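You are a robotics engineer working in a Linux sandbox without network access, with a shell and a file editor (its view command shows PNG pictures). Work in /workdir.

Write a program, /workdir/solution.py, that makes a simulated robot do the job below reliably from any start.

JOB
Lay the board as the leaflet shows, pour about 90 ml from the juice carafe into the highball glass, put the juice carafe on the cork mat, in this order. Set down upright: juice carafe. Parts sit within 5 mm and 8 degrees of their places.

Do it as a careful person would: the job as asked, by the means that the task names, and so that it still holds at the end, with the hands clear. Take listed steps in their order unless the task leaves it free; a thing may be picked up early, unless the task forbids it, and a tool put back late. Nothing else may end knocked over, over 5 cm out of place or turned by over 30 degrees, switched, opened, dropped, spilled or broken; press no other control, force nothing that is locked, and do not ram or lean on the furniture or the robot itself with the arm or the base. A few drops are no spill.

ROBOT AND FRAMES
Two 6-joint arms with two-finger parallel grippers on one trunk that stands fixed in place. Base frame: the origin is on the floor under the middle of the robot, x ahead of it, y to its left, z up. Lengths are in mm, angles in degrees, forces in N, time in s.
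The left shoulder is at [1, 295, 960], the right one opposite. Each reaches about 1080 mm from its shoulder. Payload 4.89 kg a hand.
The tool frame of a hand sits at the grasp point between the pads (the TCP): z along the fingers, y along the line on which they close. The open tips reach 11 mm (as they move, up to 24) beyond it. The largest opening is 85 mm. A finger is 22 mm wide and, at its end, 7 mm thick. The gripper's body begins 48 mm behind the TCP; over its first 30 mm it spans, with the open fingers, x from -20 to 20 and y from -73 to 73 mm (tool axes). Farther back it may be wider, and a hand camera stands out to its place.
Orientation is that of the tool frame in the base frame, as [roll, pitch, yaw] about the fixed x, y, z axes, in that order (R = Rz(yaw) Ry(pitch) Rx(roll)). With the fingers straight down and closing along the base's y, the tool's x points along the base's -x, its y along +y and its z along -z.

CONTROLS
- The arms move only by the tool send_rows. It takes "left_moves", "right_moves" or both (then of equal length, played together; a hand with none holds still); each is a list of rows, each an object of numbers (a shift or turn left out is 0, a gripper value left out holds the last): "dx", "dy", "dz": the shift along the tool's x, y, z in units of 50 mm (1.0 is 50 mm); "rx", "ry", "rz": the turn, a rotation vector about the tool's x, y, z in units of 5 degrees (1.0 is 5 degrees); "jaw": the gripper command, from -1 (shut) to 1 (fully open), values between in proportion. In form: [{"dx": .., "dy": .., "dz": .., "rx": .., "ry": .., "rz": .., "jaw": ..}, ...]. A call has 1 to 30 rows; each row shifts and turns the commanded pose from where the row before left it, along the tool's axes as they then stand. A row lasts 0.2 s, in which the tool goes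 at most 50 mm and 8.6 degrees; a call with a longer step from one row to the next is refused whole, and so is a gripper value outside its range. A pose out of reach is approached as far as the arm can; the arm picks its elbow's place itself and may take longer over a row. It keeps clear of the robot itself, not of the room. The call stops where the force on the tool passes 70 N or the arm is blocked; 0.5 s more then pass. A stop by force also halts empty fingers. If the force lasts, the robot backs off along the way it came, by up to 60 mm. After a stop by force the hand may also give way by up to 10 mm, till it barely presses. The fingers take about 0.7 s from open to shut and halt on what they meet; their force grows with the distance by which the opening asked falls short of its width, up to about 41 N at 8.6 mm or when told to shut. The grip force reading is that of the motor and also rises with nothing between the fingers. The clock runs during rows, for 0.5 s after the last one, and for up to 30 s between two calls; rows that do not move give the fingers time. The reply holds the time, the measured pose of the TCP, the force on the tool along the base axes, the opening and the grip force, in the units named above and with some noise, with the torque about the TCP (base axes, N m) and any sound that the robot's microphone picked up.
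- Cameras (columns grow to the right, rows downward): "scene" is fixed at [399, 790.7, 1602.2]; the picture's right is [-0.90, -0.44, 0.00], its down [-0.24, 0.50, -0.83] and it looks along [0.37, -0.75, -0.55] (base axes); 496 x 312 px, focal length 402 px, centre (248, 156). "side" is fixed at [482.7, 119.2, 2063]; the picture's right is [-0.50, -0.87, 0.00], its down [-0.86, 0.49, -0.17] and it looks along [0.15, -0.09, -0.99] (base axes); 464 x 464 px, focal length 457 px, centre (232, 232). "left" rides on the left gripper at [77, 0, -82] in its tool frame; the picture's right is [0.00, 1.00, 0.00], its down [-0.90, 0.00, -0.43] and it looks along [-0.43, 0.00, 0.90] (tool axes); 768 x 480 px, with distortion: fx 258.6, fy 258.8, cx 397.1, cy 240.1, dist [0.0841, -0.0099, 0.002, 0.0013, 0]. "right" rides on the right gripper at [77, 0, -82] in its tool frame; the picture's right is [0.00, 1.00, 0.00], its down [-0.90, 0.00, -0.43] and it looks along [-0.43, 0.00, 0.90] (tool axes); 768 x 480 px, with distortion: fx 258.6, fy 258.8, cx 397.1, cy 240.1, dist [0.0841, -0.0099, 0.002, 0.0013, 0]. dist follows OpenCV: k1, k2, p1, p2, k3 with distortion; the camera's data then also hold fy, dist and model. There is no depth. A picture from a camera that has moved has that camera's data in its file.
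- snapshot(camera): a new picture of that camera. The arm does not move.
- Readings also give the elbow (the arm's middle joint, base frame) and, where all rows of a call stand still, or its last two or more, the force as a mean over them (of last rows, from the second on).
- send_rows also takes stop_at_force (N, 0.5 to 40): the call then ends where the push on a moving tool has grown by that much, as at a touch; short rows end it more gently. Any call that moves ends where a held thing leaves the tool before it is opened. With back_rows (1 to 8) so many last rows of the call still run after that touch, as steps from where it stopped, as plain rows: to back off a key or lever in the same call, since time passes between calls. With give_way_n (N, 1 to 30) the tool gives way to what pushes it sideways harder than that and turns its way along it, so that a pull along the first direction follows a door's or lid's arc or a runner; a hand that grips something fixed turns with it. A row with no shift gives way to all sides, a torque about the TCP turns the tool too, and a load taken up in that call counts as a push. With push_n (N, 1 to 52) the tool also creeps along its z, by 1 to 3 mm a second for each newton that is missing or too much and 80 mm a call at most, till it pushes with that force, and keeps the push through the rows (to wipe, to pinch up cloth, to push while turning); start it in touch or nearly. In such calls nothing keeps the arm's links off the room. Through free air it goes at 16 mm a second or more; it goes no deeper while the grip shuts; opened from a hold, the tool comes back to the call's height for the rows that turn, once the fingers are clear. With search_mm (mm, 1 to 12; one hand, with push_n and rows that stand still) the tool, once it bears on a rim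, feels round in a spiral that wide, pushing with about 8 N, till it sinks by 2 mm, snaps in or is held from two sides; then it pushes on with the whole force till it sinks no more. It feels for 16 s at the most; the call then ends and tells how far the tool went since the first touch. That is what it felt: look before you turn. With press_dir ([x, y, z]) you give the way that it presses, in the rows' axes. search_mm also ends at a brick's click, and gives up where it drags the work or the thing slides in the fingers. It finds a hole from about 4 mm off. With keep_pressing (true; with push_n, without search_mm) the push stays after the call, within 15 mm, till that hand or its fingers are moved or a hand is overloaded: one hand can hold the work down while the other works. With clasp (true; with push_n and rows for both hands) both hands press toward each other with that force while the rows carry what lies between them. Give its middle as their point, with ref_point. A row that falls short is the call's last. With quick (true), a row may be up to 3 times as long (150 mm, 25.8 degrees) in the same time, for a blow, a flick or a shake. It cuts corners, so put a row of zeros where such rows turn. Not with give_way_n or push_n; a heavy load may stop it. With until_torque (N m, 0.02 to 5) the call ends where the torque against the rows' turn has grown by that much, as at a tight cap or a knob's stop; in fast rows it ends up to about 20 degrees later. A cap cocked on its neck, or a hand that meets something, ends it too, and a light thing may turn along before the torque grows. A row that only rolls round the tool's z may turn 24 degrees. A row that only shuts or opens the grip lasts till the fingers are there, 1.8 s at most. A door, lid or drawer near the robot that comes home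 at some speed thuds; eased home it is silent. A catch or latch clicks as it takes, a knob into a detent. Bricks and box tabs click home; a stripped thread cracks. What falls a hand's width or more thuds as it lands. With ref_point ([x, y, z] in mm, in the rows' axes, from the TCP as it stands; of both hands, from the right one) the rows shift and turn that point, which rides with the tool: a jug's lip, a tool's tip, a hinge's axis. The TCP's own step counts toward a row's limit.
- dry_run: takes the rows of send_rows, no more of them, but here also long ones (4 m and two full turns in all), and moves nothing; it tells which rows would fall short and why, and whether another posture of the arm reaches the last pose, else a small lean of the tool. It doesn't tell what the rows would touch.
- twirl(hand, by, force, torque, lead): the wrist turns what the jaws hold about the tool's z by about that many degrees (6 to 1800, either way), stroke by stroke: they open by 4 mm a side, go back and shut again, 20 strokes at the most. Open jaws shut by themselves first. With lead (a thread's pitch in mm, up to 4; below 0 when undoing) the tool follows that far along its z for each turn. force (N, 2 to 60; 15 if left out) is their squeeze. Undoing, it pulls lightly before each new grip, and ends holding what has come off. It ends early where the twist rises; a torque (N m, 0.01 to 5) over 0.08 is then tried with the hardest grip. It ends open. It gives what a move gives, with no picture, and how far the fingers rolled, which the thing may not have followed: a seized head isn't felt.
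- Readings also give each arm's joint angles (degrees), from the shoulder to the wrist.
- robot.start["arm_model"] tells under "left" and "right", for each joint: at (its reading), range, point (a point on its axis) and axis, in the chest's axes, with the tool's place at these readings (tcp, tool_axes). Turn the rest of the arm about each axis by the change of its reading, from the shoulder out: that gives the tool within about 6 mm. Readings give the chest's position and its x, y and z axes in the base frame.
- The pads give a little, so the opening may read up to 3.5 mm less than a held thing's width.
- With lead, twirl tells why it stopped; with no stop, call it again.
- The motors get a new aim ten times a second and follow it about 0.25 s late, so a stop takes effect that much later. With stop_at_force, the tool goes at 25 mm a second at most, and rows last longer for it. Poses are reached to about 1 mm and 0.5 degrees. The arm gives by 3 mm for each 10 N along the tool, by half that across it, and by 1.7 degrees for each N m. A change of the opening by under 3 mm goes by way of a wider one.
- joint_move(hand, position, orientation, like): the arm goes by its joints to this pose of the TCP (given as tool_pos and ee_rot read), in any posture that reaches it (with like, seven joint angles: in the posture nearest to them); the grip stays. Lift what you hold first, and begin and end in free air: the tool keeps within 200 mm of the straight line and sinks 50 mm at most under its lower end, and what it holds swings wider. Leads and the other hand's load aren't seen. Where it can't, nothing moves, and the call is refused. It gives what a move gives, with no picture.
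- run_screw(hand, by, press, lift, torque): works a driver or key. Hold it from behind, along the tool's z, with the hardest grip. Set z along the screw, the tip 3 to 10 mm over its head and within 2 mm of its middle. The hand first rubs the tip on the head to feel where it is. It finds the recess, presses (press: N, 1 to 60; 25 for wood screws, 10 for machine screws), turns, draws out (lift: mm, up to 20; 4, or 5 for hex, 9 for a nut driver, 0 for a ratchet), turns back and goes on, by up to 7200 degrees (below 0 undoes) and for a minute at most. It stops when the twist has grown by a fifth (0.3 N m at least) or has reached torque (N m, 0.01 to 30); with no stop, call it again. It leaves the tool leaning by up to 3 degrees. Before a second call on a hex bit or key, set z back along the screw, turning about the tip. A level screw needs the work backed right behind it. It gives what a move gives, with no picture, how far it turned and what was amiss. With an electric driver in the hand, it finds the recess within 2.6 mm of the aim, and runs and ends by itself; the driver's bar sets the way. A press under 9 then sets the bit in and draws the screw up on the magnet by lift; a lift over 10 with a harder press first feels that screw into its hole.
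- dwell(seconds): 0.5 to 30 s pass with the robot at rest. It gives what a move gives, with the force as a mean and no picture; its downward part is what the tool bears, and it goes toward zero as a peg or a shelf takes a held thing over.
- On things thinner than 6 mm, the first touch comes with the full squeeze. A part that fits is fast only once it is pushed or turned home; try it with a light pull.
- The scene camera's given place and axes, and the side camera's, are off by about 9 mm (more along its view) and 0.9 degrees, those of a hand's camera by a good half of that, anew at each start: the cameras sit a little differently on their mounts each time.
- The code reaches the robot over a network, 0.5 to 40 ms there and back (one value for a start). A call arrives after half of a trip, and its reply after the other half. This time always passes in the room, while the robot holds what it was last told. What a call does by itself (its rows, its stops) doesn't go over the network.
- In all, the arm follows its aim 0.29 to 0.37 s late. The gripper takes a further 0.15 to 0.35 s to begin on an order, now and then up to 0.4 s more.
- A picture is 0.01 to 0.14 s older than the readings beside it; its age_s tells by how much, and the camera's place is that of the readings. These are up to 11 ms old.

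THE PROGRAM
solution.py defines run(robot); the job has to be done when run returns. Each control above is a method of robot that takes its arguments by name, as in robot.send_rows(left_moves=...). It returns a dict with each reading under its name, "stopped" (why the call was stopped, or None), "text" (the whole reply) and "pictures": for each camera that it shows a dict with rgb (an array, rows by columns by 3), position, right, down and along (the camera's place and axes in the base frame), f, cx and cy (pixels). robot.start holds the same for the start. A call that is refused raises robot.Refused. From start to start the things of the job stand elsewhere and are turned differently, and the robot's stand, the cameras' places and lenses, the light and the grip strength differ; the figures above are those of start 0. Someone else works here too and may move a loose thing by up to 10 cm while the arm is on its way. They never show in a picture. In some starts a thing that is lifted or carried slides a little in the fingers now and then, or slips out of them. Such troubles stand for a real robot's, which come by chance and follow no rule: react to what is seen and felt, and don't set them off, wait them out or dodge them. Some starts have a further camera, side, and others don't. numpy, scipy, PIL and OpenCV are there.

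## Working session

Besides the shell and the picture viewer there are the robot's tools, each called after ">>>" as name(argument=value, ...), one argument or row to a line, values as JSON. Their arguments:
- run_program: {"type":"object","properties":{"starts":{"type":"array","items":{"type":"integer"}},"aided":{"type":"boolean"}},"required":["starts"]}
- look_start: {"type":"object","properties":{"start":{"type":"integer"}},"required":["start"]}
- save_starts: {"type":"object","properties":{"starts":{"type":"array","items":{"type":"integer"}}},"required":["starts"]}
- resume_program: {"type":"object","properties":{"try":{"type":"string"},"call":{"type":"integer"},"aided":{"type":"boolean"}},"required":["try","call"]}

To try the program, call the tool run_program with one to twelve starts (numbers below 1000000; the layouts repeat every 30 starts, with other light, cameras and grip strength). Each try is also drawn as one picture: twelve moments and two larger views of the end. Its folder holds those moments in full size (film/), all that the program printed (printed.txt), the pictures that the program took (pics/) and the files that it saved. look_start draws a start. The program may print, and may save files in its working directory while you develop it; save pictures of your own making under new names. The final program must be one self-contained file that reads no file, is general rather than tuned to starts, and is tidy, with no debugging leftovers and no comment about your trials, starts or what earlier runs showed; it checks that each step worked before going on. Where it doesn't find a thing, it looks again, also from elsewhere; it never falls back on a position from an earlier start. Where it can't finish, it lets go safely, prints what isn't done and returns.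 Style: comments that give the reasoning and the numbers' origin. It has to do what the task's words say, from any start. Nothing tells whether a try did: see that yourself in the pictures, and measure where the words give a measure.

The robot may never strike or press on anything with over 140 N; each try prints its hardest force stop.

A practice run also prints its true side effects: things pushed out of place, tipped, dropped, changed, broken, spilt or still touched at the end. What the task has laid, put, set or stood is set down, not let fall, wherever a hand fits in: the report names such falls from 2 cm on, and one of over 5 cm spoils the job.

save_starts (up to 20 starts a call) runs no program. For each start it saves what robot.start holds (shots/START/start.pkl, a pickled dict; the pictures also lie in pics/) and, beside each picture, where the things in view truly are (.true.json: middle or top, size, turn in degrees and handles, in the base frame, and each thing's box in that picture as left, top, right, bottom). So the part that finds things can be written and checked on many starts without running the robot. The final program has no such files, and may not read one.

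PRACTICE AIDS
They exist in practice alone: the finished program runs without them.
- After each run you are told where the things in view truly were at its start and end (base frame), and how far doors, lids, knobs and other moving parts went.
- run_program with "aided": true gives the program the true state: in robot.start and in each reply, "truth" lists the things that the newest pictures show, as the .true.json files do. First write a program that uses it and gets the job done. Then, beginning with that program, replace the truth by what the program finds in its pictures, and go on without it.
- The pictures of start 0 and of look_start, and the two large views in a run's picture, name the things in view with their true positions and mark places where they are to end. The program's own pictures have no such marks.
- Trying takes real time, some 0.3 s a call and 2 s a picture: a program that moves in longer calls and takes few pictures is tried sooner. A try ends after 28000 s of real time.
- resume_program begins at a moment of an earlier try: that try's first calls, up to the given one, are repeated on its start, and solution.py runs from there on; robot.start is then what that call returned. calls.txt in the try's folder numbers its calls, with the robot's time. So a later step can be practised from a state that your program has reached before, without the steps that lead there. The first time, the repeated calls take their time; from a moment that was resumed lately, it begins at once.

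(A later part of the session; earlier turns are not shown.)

```bash
cd /workdir && cat dev/build.sh && wc -l dev/parts/* && ls runs | tail -10 && cat dev/drop.py && cat dev/logtail.py
```

```text
#!/bin/sh
cd /workdir
if [ "$1" = final ]; then cat dev/parts/*.py > solution.py
elif [ "$1" = drop ]; then cat dev/parts/*.py dev/logtail.py dev/drop.py > solution.py; echo "DROP_KINDS = '$2'.split(',')" >> solution.py
else cat dev/parts/*.py dev/logtail.py > solution.py; fi
python3 -m py_compile solution.py && wc -l solution.py
   222 dev/parts/1_geometry.py
    87 dev/parts/2_things.py
   290 dev/parts/3_cameras.py
   359 dev/parts/4_finding.py
   237 dev/parts/5_motion.py
   220 dev/parts/6_eyes.py
   208 dev/parts/7_planning.py
   500 dev/parts/8_job.py
  2123 total
018_start136
018_start139
018_start143
019_start211
019_start212
019_start219
019_start221
019_start230
019_start237
020_start143

# ======== development only: open the fingers once in mid-carry, to practise the recovery
DROPPED = []
def DROP(s, name, kw):
    if name != 'send_rows' or DROPPED or not JOBS: return
    rng = np.random.default_rng(int(s.start['pictures']['scene']['rgb'].sum()))
    kind = DROP_KINDS[rng.integers(len(DROP_KINDS))]; W = [f.name for f in _tb.extract_stack()]
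    for h in HANDS:
        t = JOBS[0].held[h]; rows = kw.get(h + '_moves', [])
        if t and t.kind == kind and 'carry_over' in W and len(rows) > 5:
            k = int(rng.uniform(0, 1) * len(rows)); DROPPED.append(k); w = s.last[h + '_width']
            rows = [dict(r) for r in rows[:k + 3]]; rows[k]['jaw'] = min(2 * (w + 8) / 85 - 1, 1.0)
            s._r.send_rows(**{h + '_moves': rows + [STILL] * 3})
            r = s._r.send_rows(**{h + '_moves': [{'jaw': max(2 * (w - 7) / 85 - 1, -1.0)}]})
            _print('[%d] DROP' % s.n, kind, np.round(r[h + '_tool_pos']))
            return dict(r, stopped='the held thing left the tool')
def AFTER():
    room = JOBS[0]; g = room.all('glass')
    if not g: return
    c = g[0].pose[:3, 3]; h = 'left' if c[1] > 0 else 'right'
    P = [shift(*c + 95 * UP) @ turn('z', a) @ shift(-150, 0, 30) @ leaning((l, 0), 180) for l in (65, 55, 45) for a in (0, 20, -20, 40, -40, 60, -60)]
    for p in P:
        if room.crowding(h, p, 85)[0] < .3 and room.route(h, room.arms.aim[h], p, 85):
            room.arms.jaws(h, 85); room.go(h, p); room.arms.rest(h, 2); SPY.snapshot(camera=h); return


# ======== development only: log of pictures, readings and truth
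import pickle as _pickle, time as _time, traceback as _tb
class _Spy:
    def __init__(s, robot):
        s._r = robot; s.start = robot.start; s.Refused = robot.Refused; s.log = []; s.last = robot.start; s.n = 0; s.over = False
        s._keep('start', {}, robot.start)
    def _keep(s, name, kw, r):
        e = {k: v for k, v in r.items() if k not in ('pictures', 'text')}
        e['call'] = name; e['n'] = s.n; e['cpu'] = _time.process_time(); s.n += 1
        e['kw'] = {k: (len(v) if k.endswith('moves') else v) for k, v in kw.items()}
        e['rows'] = {k: v for k, v in kw.items() if k.endswith('moves')}
        if JOBS: e['aim'] = dict(JOBS[0].arms.aim)
        if JOBS and name == 'snapshot':
            e['belief'] = [(t.kind, t.pose, t.in_hand) for t in JOBS[0].things]
            e['held'] = {h: t and (t.kind, t.in_hand) for h, t in JOBS[0].held.items()}
        e['where'] = [f.name for f in _tb.extract_stack()[:-2] if 'solution' in f.filename or f.filename.startswith('<')]
        e['pictures'] = {c: dict(p, rgb=cv2.imencode('.png', p['rgb'])[1]) for c, p in (r.get('pictures') or {}).items() if name in ('start', 'snapshot')}
        s.log.append(e); s.last = r
    def __getattr__(s, name):
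        def call(**kw):
            if s.over: raise KeyboardInterrupt
            r = DROP(s, name, kw) or getattr(s._r, name)(**kw); s._keep(name, kw, r); s.over |= r.get('time', 0) > 1400; return r
        return call
JOBS = []
DROP = lambda *a: None
_init = Room.__init__
def _init2(s, *a): _init(s, *a); JOBS.append(s)
Room.__init__ = _init2
_print = print
def print(*a):
    SPY.log.append(dict(call='print', n=SPY.n - 1, text=' '.join(map(str, a)), kw={}, where=[]))
    SPY.over |= sum(e['call'] == 'print' for e in SPY.log) > 10
    _print('[%d]' % (SPY.n - 1), SPY.log[-1]['text'][:110])
_run = run
AFTER = lambda: None
def run(robot):
    global SPY
    SPY = spy = _Spy(robot); t = _time.time()
    try: _run(spy); AFTER()
    except KeyboardInterrupt: pass
    finally:
        _pickle.dump(spy.log, open('log.pkl', 'wb'))
        _print('real %.0f cpu %.0f sim %.0f calls %d' % (_time.time() - t, _time.process_time(), [e['time'] for e in spy.log if 'time' in e][-1], spy.n))
```

```bash
cd /workdir && dev/build.sh drop none && cat dev/parts/8_job.py
```

```text
2193 solution.py


# ---------------------------------------------------------------- the job

STEPS = {                        # in their order: the thing that is handled, and what is asked
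    "glass": ("glass", "the highball glass into its recess"),
    "ice": ("cube", "the ice cubes into the glass"),
    "wedge": ("wedge", "the orange wedge onto the rim"),
    "ramekin": ("ramekin", "the ramekin into its recess"),
    "straw": ("straw", "the straw into the groove"),
    "juice": ("carafe", "90 ml of juice into the glass"),
    "carafe": ("carafe", "the carafe onto the cork mat"),
}
PATIENCE = 14                    # parts of a step, failed or not, that one thing may take

LIP_SHORT, LIP_OVER = 19.0, 14.0     # the lip pours from here, short of the glass's axis and over its rim
# The carafe's tilt against the level of the juice that stays in it.
TILTS, LEVELS = (79.4, 74.4, 69.4, 58.4), (28.0, 45.0, 61.0, 92.0)
ML_PER_MM = np.pi * CARAFE_BORE ** 2 / 1000


def pouring(mouth, tilt):
    """The carafe at a tilt; mouth is the middle of the glass's rim, x the way the juice goes.

    Till the juice nears the lip, the carafe keeps higher and farther back, clear of the glass."""
    early = max(56.0 - tilt, 0.0)
    lip = shift(-LIP_SHORT - early ** 2 / 55, 0, LIP_OVER + min(1.2 * early, 40.0))
    return mouth @ lip @ turn("y", tilt) @ shift(-SPOUT, 0, -ROUND["carafe"][1])


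def cost_of(plans):
    return min((plan.cost for plan in plans if plan), default=np.inf)


class Job:
    def __init__(self, robot):
        self.arms = Arms(robot)
        self.room = Room(self.arms)
        self.eyes = Eyes(self.room)
        self.planner = Planner(self.room)
        self.setbacks = (Failed, robot.Refused)
        self.taken, self.foreseen, self.cup_moved = {}, set(), False
        self.full_level, self.poured, self.extra_tilt = None, 0.0, 0.0

    # ---- where things belong

    def places(self, kind):
        """What the thing goes on, and the poses there that are equally right."""
        around = [turn("z", yaw) for yaw in range(0, 360, 180 if kind in ("wedge", "straw") else 15)]
        base = self.room.the({"cube": "glass", "wedge": "glass", "carafe": "mat"}.get(kind, "board"))
        if kind == "wedge":
            place = on_rim(base, yaw_of(self.room.the("board").pose) + 180)
        else:
            # The fingers do not fit into the glass: a cube is let go 10 mm into its mouth.
            place = base.pose @ shift(*{"glass": (*GLASS_SEAT, SEAT), "ramekin": (*RAMEKIN_SEAT, SEAT),
                                        "straw": (*GROOVE, SEAT + STRAW_R), "carafe": (0, 0, MAT[2]),
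                                        "cube": (0, 0, ROUND["glass"][1] - 10)}[kind])
        return base, [place @ each for each in around]

    def in_place(self, thing):
        pose, place = thing.pose, self.places(thing.kind)[1][0]
        askew = abs(wrapped(yaw_of(pose) - yaw_of(place), 180)) * (thing.kind not in ROUND)
        return thing.in_hand is None and length(pose[:3, 3] - place[:3, 3]) < 4.0 and askew < 6.0

    def done(self, step):
        if step == "ice":
            return self.eyes.expected["cube"] == 0
        if step == "juice":
            return self.poured > POUR_ML - 7
        try:
            return self.in_place(self.room.the(step))
        except Failed:
            return False

    def destination(self, thing):
        if thing.kind == "wedge" and thing.in_hand is None and is_lying("wedge", thing.pose):
            return self.to_other_hand(thing)
        if thing.kind == "carafe" and not self.done("juice"):
            return self.over_glass(thing)
        base, goals = self.places(thing.kind)
        return self.planner.onto(thing, goals, [base])

    # ---- taking and letting go

    def grip(self, hand):
        """The hand's grip as it is now, after whatever slides were seen."""
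        return self.taken[hand]._replace(pose=np.linalg.inv(self.room.held[hand].in_hand))

    def has_swung(self, hand):
        return length(turn_of(self.room.held[hand].in_hand @ self.taken[hand].pose)) > 1.0

    def holding(self, hand, hold):
        opening = self.arms.opening(hand)
        return max(hold.width - 3.5, hold.squeeze + 0.8) < opening < hold.width + 2.1

    def check_load(self, hand):
        """Take a picture, and see from it how the load sits: it may have slid in the fingers."""
        view, kind = self.eyes.snap(hand), self.room.held[hand].kind
        if not self.holding(hand, self.taken[hand].hold):
            raise Failed(f"the {kind} left the fingers")
        # A cube has room to spare in the glass's mouth; the straw cannot slide and still be held.
        pivot = self.taken[hand].hold.height * UP
        if kind not in ("cube", "straw") and not self.eyes.sees_load(hand, [view], pivot):
            print(f"The {kind} does not show well in the fingers.")
        return view

    def take(self, hand, thing, grip, tool):
        """Feel the way in to the tool's pose and shut the fingers; back out if either fails."""
        arms = self.arms
        if arms.feel(hand, tool, 5.0, 3.0) and length(between(arms.pose(hand), tool)[:3, 3]) > 2.5:
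            why = f"the fingers met something on their way round the {thing.kind}"
        else:
            arms.jaws(hand, grip.hold.squeeze)
            arms.rest(hand, 1)
            if self.holding(hand, grip.hold):
                self.room.held[hand], self.taken[hand], self.extra_tilt = thing, grip, 0.0
                thing.in_hand = np.linalg.inv(grip.pose)
                return
            why = f"the fingers shut to {arms.opening(hand):.0f} mm, which is not the {thing.kind}"
            arms.jaws(hand, grip.hold.before)
        arms.move(hand, [backed(tool)], GENTLE)
        raise Failed(why)

    def let_go(self, hand, back=STAND_OFF):
        thing, self.room.held[hand] = self.room.held[hand], None
        thing.pose, thing.in_hand = self.arms.pose(hand) @ thing.in_hand, None
        self.arms.jaws(hand, self.taken[hand].hold.after)
        self.arms.move(hand, [backed(self.arms.aim[hand], back)], GENTLE)

    def pick(self, thing, plan):
        arms, room, eyes, hand, hold = self.arms, self.room, self.eyes, plan.hand, plan.grip.hold
        room.park(other(hand))
        arms.jaws(hand, hold.before)
        room.go(hand, backed(thing.pose @ plan.symmetry @ plan.grip.pose))
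        eyes.confirm(thing, hand, [eyes.snap(hand)])
        tool = thing.pose @ plan.symmetry @ plan.grip.pose
        if self.planner.reaching(hand, thing, thing.pose, tool, hold)[0] == np.inf:
            raise Failed(f"the {thing.kind} lies otherwise than the grip was chosen for")
        arms.move(hand, [backed(tool, STAND_OFF - 10)], GENTLE)
        try:
            self.take(hand, thing, plan.grip, tool)
        except Failed:
            eyes.search(thing, hand)
            raise
        arms.move(hand, [raised(arms.aim[hand], hold.lift)], (7.0, 3.0))

    def choose(self, hand, destination):
        """The goal of the destination that suits the hand best, with the grip that it has."""
        thing, grip, here = self.room.held[hand], self.grip(hand), self.arms.aim[hand]
        options = [(cost + steps_between(here, goal @ grip.pose, QUICK) / 80, goal)
                   for cost, goal in destination(hand, grip)]
        for _, goal in cheapest(options, 8):
            if self.room.route(hand, here, raised(goal @ grip.pose, grip.hold.lift), grip.hold.width, thing):
                return goal
        return None

    def carry_over(self, hand, goal):
        self.room.go(hand, raised(goal @ self.grip(hand).pose, self.taken[hand].hold.lift))
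        return self.check_load(hand)

    def set_aside(self, hand, spot=None):
        """Stand what the hand holds on the bare counter; failing that, lay it there as it hangs."""
        arms, thing, hold = self.arms, self.room.held[hand], self.taken[hand].hold
        if spot is None:
            hanging = spin(turn_of(arms.aim[hand] @ thing.in_hand))
            proper = turn("x", -WEDGE_LYING * (hold is HOLDS["lying wedge"]))
            for attitude in (proper, hanging):
                spots = self.planner.free_spots(thing, attitude, arms.aim[hand][:2, 3], 5)
                if spot is None and spots:
                    spot = self.choose(hand, self.planner.onto(thing, spots))
        if spot is None:
            raise Failed(f"there is no free spot for the {thing.kind}")
        self.carry_over(hand, spot)
        tool = spot @ self.grip(hand).pose
        arms.move(hand, [raised(tool, min(hold.lift, 20))], GENTLE)
        arms.feel(hand, raised(tool, -12))
        self.let_go(hand)
        thing.pose = spot
        self.eyes.confirm(thing, hand, [self.eyes.snap(hand)])

    def lower(self, hand, goal):
        """Lower the load onto its place; if it lands on an edge, try a little to each side."""
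        arms, thing = self.arms, self.room.held[hand]
        # How far over its place a thing can first touch, and how high it may be let go: with the
        # straw the fingertips meet the board first, and with a wedge that has rolled, the rim.
        edge, slack = {"wedge": (NOTCH, 10.0), "cube": (10.0, 3.0), "straw": (10.0, 14.0),
                       "carafe": (6.0, 8.0)}.get(thing.kind, (BOARD[2] - SEAT, 4.0))
        sides = ([(x, 0, 0) for x in (2.5, -2.5, 5, -5)] if thing.kind == "wedge"
                 else [*ring(2.2, 0, 6), *ring(4.4, 0, 10)])
        for aside in [(0, 0, 0), *sides]:
            tool = goal @ shift(*aside) @ self.grip(hand).pose
            arms.move(hand, [raised(tool, edge + 12)], GENTLE)
            touched = arms.feel(hand, raised(tool, 0 if thing.kind == "cube" else -12))
            self.check_load(hand)
            height = (arms.pose(hand) @ thing.in_hand)[2, 3] - goal[2, 3]
            if height < slack and (touched or thing.kind == "cube"):
                return
            arms.move(hand, [raised(tool, edge + 12)], GENTLE)
            if not touched:
                break
        arms.move(hand, [raised(tool, self.taken[hand].hold.lift)], GENTLE)
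        self.set_aside(hand)        # to be seen and taken afresh
        raise Failed(f"the {thing.kind} ended {height:.0f} mm over its place")

    def put(self, hand):
        """Set what the hand holds on its place, and see that it is there."""
        room, eyes, thing = self.room, self.eyes, self.room.held[hand]
        base, goal = self.places(thing.kind)[0], self.choose(hand, self.destination(thing))
        if goal is None:
            return self.set_aside(hand)
        on_base = between(base.pose, goal)
        eyes.confirm(base, hand, [self.carry_over(hand, goal)])
        if not self.planner.onto(thing, [base.pose @ on_base], [base])(hand, self.grip(hand)):
            raise Failed(f"the {thing.kind} has shifted in the fingers")
        self.lower(hand, base.pose @ on_base)
        self.let_go(hand)
        thing.pose = base.pose @ on_base
        if thing.kind == "cube":    # it was let go inside the mouth, and cannot jam in the glass
            room.things.remove(thing)
            eyes.expected["cube"] -= 1
        eyes.confirm(base if thing.kind == "cube" else thing, hand, [eyes.snap(hand)])

    # ---- a wedge that lies on its side

    def to_other_hand(self, thing):
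        """The destination that holds a lying wedge up for the other hand to take by its peel."""
        def destination(hand, grip):
            inward = -np.sign(self.arms.base[hand][1])
            tools = [placed(x, -inward * y, COUNTER + z, inward * yaw) @ leaning((lean, 0), 0)
                     for x, y, z, yaw, lean in product((480, 580), (-40, 40), (200,), (70, 90), (40, 55))]
            costs = self.planner.in_and_out(hand, tools, grip.hold.after, 0, (), self.room.besides(thing))
            goals = [tool @ np.linalg.inv(grip.pose) for tool in tools]
            takers = self.takers(other(hand), thing)
            options = [(cost + self.receiving(other(hand), takers, goal, tool)[0], raised(goal, -grip.hold.lift))
                       for cost, goal, tool in zip(costs, goals, tools)]
            return [option for option in options if option[0] < np.inf]
        return destination

    def takers(self, hand, thing):
        """The grips by the peel with which this hand can seat the wedge, each with that cost."""
        base, goals = self.places("wedge")
        onto = self.planner.onto(thing, goals, [base])
        return [Grip(grip.hold, symmetry @ grip.pose, grip.cost + cost) for grip in grips_of("wedge")
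                for cost, _ in cheapest(onto(hand, grip), 1) for symmetry, _ in symmetries("wedge")]

    def receiving(self, hand, grips, wedge, giver):
        """The cost and the grip with which the hand best takes the wedge from the giving tool."""
        if not grips:
            return np.inf, None
        tools = [wedge @ grip.pose for grip in grips]
        opening = HOLDS["wedge"].before
        gaps = self.room.gap_between_arms(hand, tools, opening, giver, HOLDS["lying wedge"].after)
        costs = self.planner.in_and_out(hand, tools, opening, 0, (), self.room.besides(self.room.the("wedge")))
        costs = np.where(gaps > 3, costs + [grip.cost for grip in grips], np.inf)
        return costs.min(), grips[costs.argmin()]

    def hand_over(self, giver):
        arms, room, taker, thing = self.arms, self.room, other(giver), self.room.held[giver]
        goal = self.choose(giver, self.to_other_hand(thing))
        if goal is None:
            return self.set_aside(giver)
        own_view = self.carry_over(giver, goal)
        wedge = arms.pose(giver) @ thing.in_hand
        cost, grip = self.receiving(taker, self.takers(taker, thing), wedge, arms.aim[giver])
        if cost == np.inf:
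            raise Failed("the wedge has swung out of the other hand's reach")
        arms.jaws(taker, grip.hold.before)
        room.go(taker, backed(wedge @ grip.pose))
        self.eyes.sees_load(giver, [own_view, self.eyes.snap(taker)], self.taken[giver].hold.height * UP)
        tool = arms.pose(giver) @ thing.in_hand @ grip.pose
        arms.move(taker, [backed(tool, 30)], GENTLE)
        self.take(taker, thing, grip, tool)
        room.held[giver] = None
        arms.jaws(giver, 76)
        for hand in (giver, taker):
            arms.move(hand, [backed(arms.aim[hand], 50)], GENTLE)
        room.park(giver)

    # ---- pouring

    def over_glass(self, thing):
        """The destination that stands the carafe beside the glass, where it can tip to pour."""
        glass, away = self.room.the("glass"), yaw_of(self.room.the("board").pose) + 180
        # The carafe keeps 70 degrees or more from the wedge's side of the rim.
        mouths = [placed(*glass.pose[:3, 3] + ROUND["glass"][1] * UP, away + off) for off in range(-110, 111, 10)]
        mat, on_mat = self.places("carafe")

        def destination(hand, grip):
            # The hand leans back from the spout; its camera then sees the juice from under the rim.
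            if grip.pose[0, 2] < 0.2 or grip.pose[0, 0] > 0:
                return []
            load = Thing("carafe", thing.pose, np.linalg.inv(grip.pose))
            costs = np.max([self.room.crowding(hand, [pouring(mouth, tilt) @ grip.pose for mouth in mouths],
                                               grip.hold.width, load, [glass], self.room.besides(thing))
                            for tilt in (0, 25, 50, 65, 80)], 0)
            onward = min([TIGHT] + [cost for cost, _ in self.planner.onto(thing, on_mat, [mat])(hand, grip)])
            return [(cost + onward, raised(pouring(mouth, 0), -grip.hold.lift))
                    for cost, mouth in zip(costs, mouths) if cost < np.inf]
        return destination

    def gauge(self, hand, mouth):
        """Hold the carafe plumb, and tell from its level how much has been poured.

        Glare or the red glass behind it can spoil a reading, so it is read from three sides."""
        arms, carafe, levels = self.arms, self.room.held[hand], []
        for yaw in (0, 18, -18, 0, 36, -36, 0):
            tool = pouring(mouth, 0) @ turn("z", yaw) @ self.grip(hand).pose
            free = yaw == 0 or self.room.crowding(hand, tool, arms.opening(hand), carafe)[0] < 0.6
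            if free and len(levels) < 3:
                arms.move(hand, [tool], GENTLE, upright=True)
                arms.rest(hand, 4)
                view = self.check_load(hand).of_load()
                pose = arms.pose(hand) @ carafe.in_hand
                if pose[2, 2] > cos(2.0):       # else the picture only showed that it has swung
                    levels += filter(None, [juice_level(pose, view)])
        if not levels:
            raise Failed("the level of the juice does not show")
        self.full_level = self.full_level or np.median(levels)
        self.poured = (self.full_level - np.median(levels)) * ML_PER_MM

    def tilt_for(self, poured):
        return np.interp(self.full_level - poured / ML_PER_MM, LEVELS, TILTS)

    def tip(self, hand, mouth, first, second, step):
        """Tip the carafe about its lip from one tilt to another, by so many degrees a row."""
        def tools(tilts):
            return [pouring(mouth, tilt) @ self.grip(hand).pose for tilt in tilts]

        self.arms.move(hand, tools([first]), GENTLE, upright=first == 0)
        tilts = np.linspace(first, second, int(abs(second - first) / step) + 2)[1:]
        why = self.arms.follow(hand, tools(tilts))
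        if why:
            self.arms.move(hand, tools((40, 20, 0)), GENTLE)
            raise Failed(f"the pour was stopped: {why}")

    def pour(self, hand):
        """Tip the carafe until no more than the juice that is to stay can stay in it."""
        glass = self.room.the("glass")
        goal = self.choose(hand, self.over_glass(self.room.held[hand]))
        if goal is not None:        # the carafe hides the glass, but not the board that holds it
            self.eyes.confirm(self.room.the("board"), hand, [self.carry_over(hand, goal)])
        # A carafe that has swung, or slid till it hangs by its rim, is set down and taken afresh.
        by_rim = self.grip(hand).pose[2, 3] > ROUND["carafe"][1] - 14
        if goal is None or by_rim or self.has_swung(hand):
            return self.set_aside(hand)
        mouth = placed(*glass.pose[:3, 3] + ROUND["glass"][1] * UP, yaw_of(goal))
        self.gauge(hand, mouth)
        if not self.done("juice"):
            dry = self.tilt_for(self.poured) - 6.5      # up to here none runs out
            self.tip(hand, mouth, 0, dry, 3.0)
            self.check_load(hand)
            # A swing is seen only to 3 degrees, and what is poured too much cannot be taken back.
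            last = self.tilt_for(POUR_ML) + (-3.0 if self.has_swung(hand) else self.extra_tilt)
            self.tip(hand, mouth, dry, last, 0.45)
            self.arms.rest(hand, 15)
            self.tip(hand, mouth, last, 0, 3.0)
            self.gauge(hand, mouth)
            self.extra_tilt += min(self.tilt_for(POUR_ML) - self.tilt_for(self.poured), 2.0)
        print(f"Poured {self.poured:.0f} ml.")

    # ---- the steps in their order

    def relay(self, thing, plan):
        self.pick(thing, plan)
        self.set_aside(plan.hand, plan.goal)

    def make_way(self, thing, kinds, hindrance):
        """Move a neighbour of the thing or its place, if that lowers a cost enough; say if so."""
        room, now = self.room, hindrance()
        ends = np.vstack([thing.surface(), apply(self.places(thing.kind)[1][0], SURFACE[thing.kind])])
        for neighbour in room.besides(thing) if now > TIGHT else []:
            if neighbour.kind not in kinds or neighbour.distance(ends).min() > 120:
                continue
            if self.cup_moved if neighbour.kind == "cup" else self.in_place(neighbour):
                continue
            room.things.remove(neighbour)
            hinders = hindrance() + 1.0 < now
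            room.things.append(neighbour)
            aside = hinders and self.planner.out_of_the_way(neighbour, hindrance)
            if cost_of([aside]) + 0.5 < now:
                self.pick(neighbour, aside)
                self.cup_moved |= neighbour.kind == "cup"
                self.set_aside(aside.hand, aside.goal)
                return True
        return False

    def fetch_forward(self, thing):
        """Free a thing or move it to a better spot now, if the garnished glass would box it in."""
        room, planner, glass = self.room, self.planner, self.room.the("glass")
        self.make_way(thing, ["cup"], lambda: cost_of(planner.takes(thing, thing.pose)))
        now, glass.pose = glass.pose, self.places("glass")[1][0]
        garnish = [Thing("wedge", self.places("wedge")[1][0])] * (thing.kind not in ("cube", "wedge"))
        room.things += garnish
        later = cost_of(planner.takes(thing, thing.pose))
        spots = later > TIGHT and planner.waiting_spots(thing, self.destination(thing))
        room.things, glass.pose = [each for each in room.things if each not in garnish], now
        plan = spots and planner.halfway(thing, spots)
        if cost_of([plan]) + 1.0 < later:
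            self.relay(thing, plan)

    def fetch(self, kind):
        """Pick up a thing of that kind; if no grip takes it to its place, first make that possible."""
        planner = self.planner
        for thing in sorted(self.room.all(kind), key=lambda thing: length(thing.pose[:2, 3])):
            destination = self.destination(thing)
            plan = planner.direct(thing, thing.pose, destination)
            if cost_of([plan]) < TIGHT:
                return self.pick(thing, plan)

        def taking():
            return cost_of(planner.takes(thing, thing.pose))

        def whole_way():
            return cost_of([planner.direct(thing, thing.pose, destination)])

        if self.make_way(thing, HOLDS, taking) or self.make_way(thing, HOLDS, whole_way):
            return None
        spots = taking() < np.inf and planner.waiting_spots(thing, destination)
        halfway = spots and planner.halfway(thing, spots)
        if cost_of([halfway]) + 1.5 < cost_of([plan]):
            return self.relay(thing, halfway)
        if plan is None:
            self.eyes.search(thing)
            raise Failed(f"no grip takes the {kind} to its place")
        return self.pick(thing, plan)

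    def advance(self, step):
        """Do the next part of a step."""
        kind = STEPS[step][0]
        for hand, load in self.room.held.items():
            if load and load.kind != kind:
                return self.set_aside(hand)
            if load and self.taken[hand].hold is HOLDS["lying wedge"]:
                return self.hand_over(hand)
            if load:
                return self.pour(hand) if step == "juice" else self.put(hand)
        for thing in list(self.room.things) if step == "glass" else []:
            if thing.kind in ("cube", "wedge", "ramekin", "straw", "carafe") and thing not in self.foreseen:
                self.fetch_forward(thing)
                self.foreseen.add(thing)
        return self.fetch(kind)

    def catch_up(self):
        """Notice a load that has slipped out, and find whatever is missing."""
        for hand, load in self.room.held.items():
            if load and not self.holding(hand, self.taken[hand].hold):
                self.let_go(hand, back=0)
                self.eyes.search(load, hand)
                # Ice that fell from over the glass's mouth and lies nowhere around it is inside.
                if load.kind == "cube" and "cube" in self.eyes.missing():
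                    self.eyes.expected["cube"] -= apart(load.pose, self.room.the("glass").pose) < 25
        if self.eyes.missing():
            for hand in filter(self.room.held.get, HANDS):
                self.set_aside(hand)
            self.eyes.survey()

    def work(self):
        """Go on with the first step that is not done, until all are or one has taken too long."""
        tries, step, reviewed = Counter(), "glass", set()
        while tries[step] < PATIENCE * (2 if step in ("ice", "juice") else 1):
            tries[step] += 1
            try:
                self.catch_up()
                step = next((step for step in STEPS if not self.done(step)), None)
                # The laid board is looked over once before the pour and once at the end.
                if step in ("juice", None) and step not in reviewed:
                    reviewed.add(step)
                    self.eyes.review(self.room.the("glass"))
                elif step:
                    self.advance(step)
                else:
                    return
            except self.setbacks as why:
                print(f"Once more: {why}.")
                self.arms.rest(HANDS[0], 4)
            except Lost as why:
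                print(f"Giving up: {why}.")
                return

    def finish(self):
        """Set down what is still held, clear the hands away, and say what is left undone."""
        for hand in sorted(HANDS, key=lambda hand: not self.room.held[hand]):
            with suppress(*self.setbacks):
                if self.room.held[hand]:
                    self.set_aside(hand)
            with suppress(*self.setbacks):
                if self.room.held[hand]:        # no way to a free spot: onto what is under it
                    self.arms.feel(hand, raised(self.arms.aim[hand], -250), step=4.0)
                    self.let_go(hand)
                self.room.park(hand)
        undone = [text for step, (_, text) in STEPS.items() if not self.done(step)]
        print("Not done: " + "; ".join(undone) + "." if undone else "All steps are done.")


def run(robot):
    job = Job(robot)
    try:
        job.work()
    finally:
        job.finish()
```

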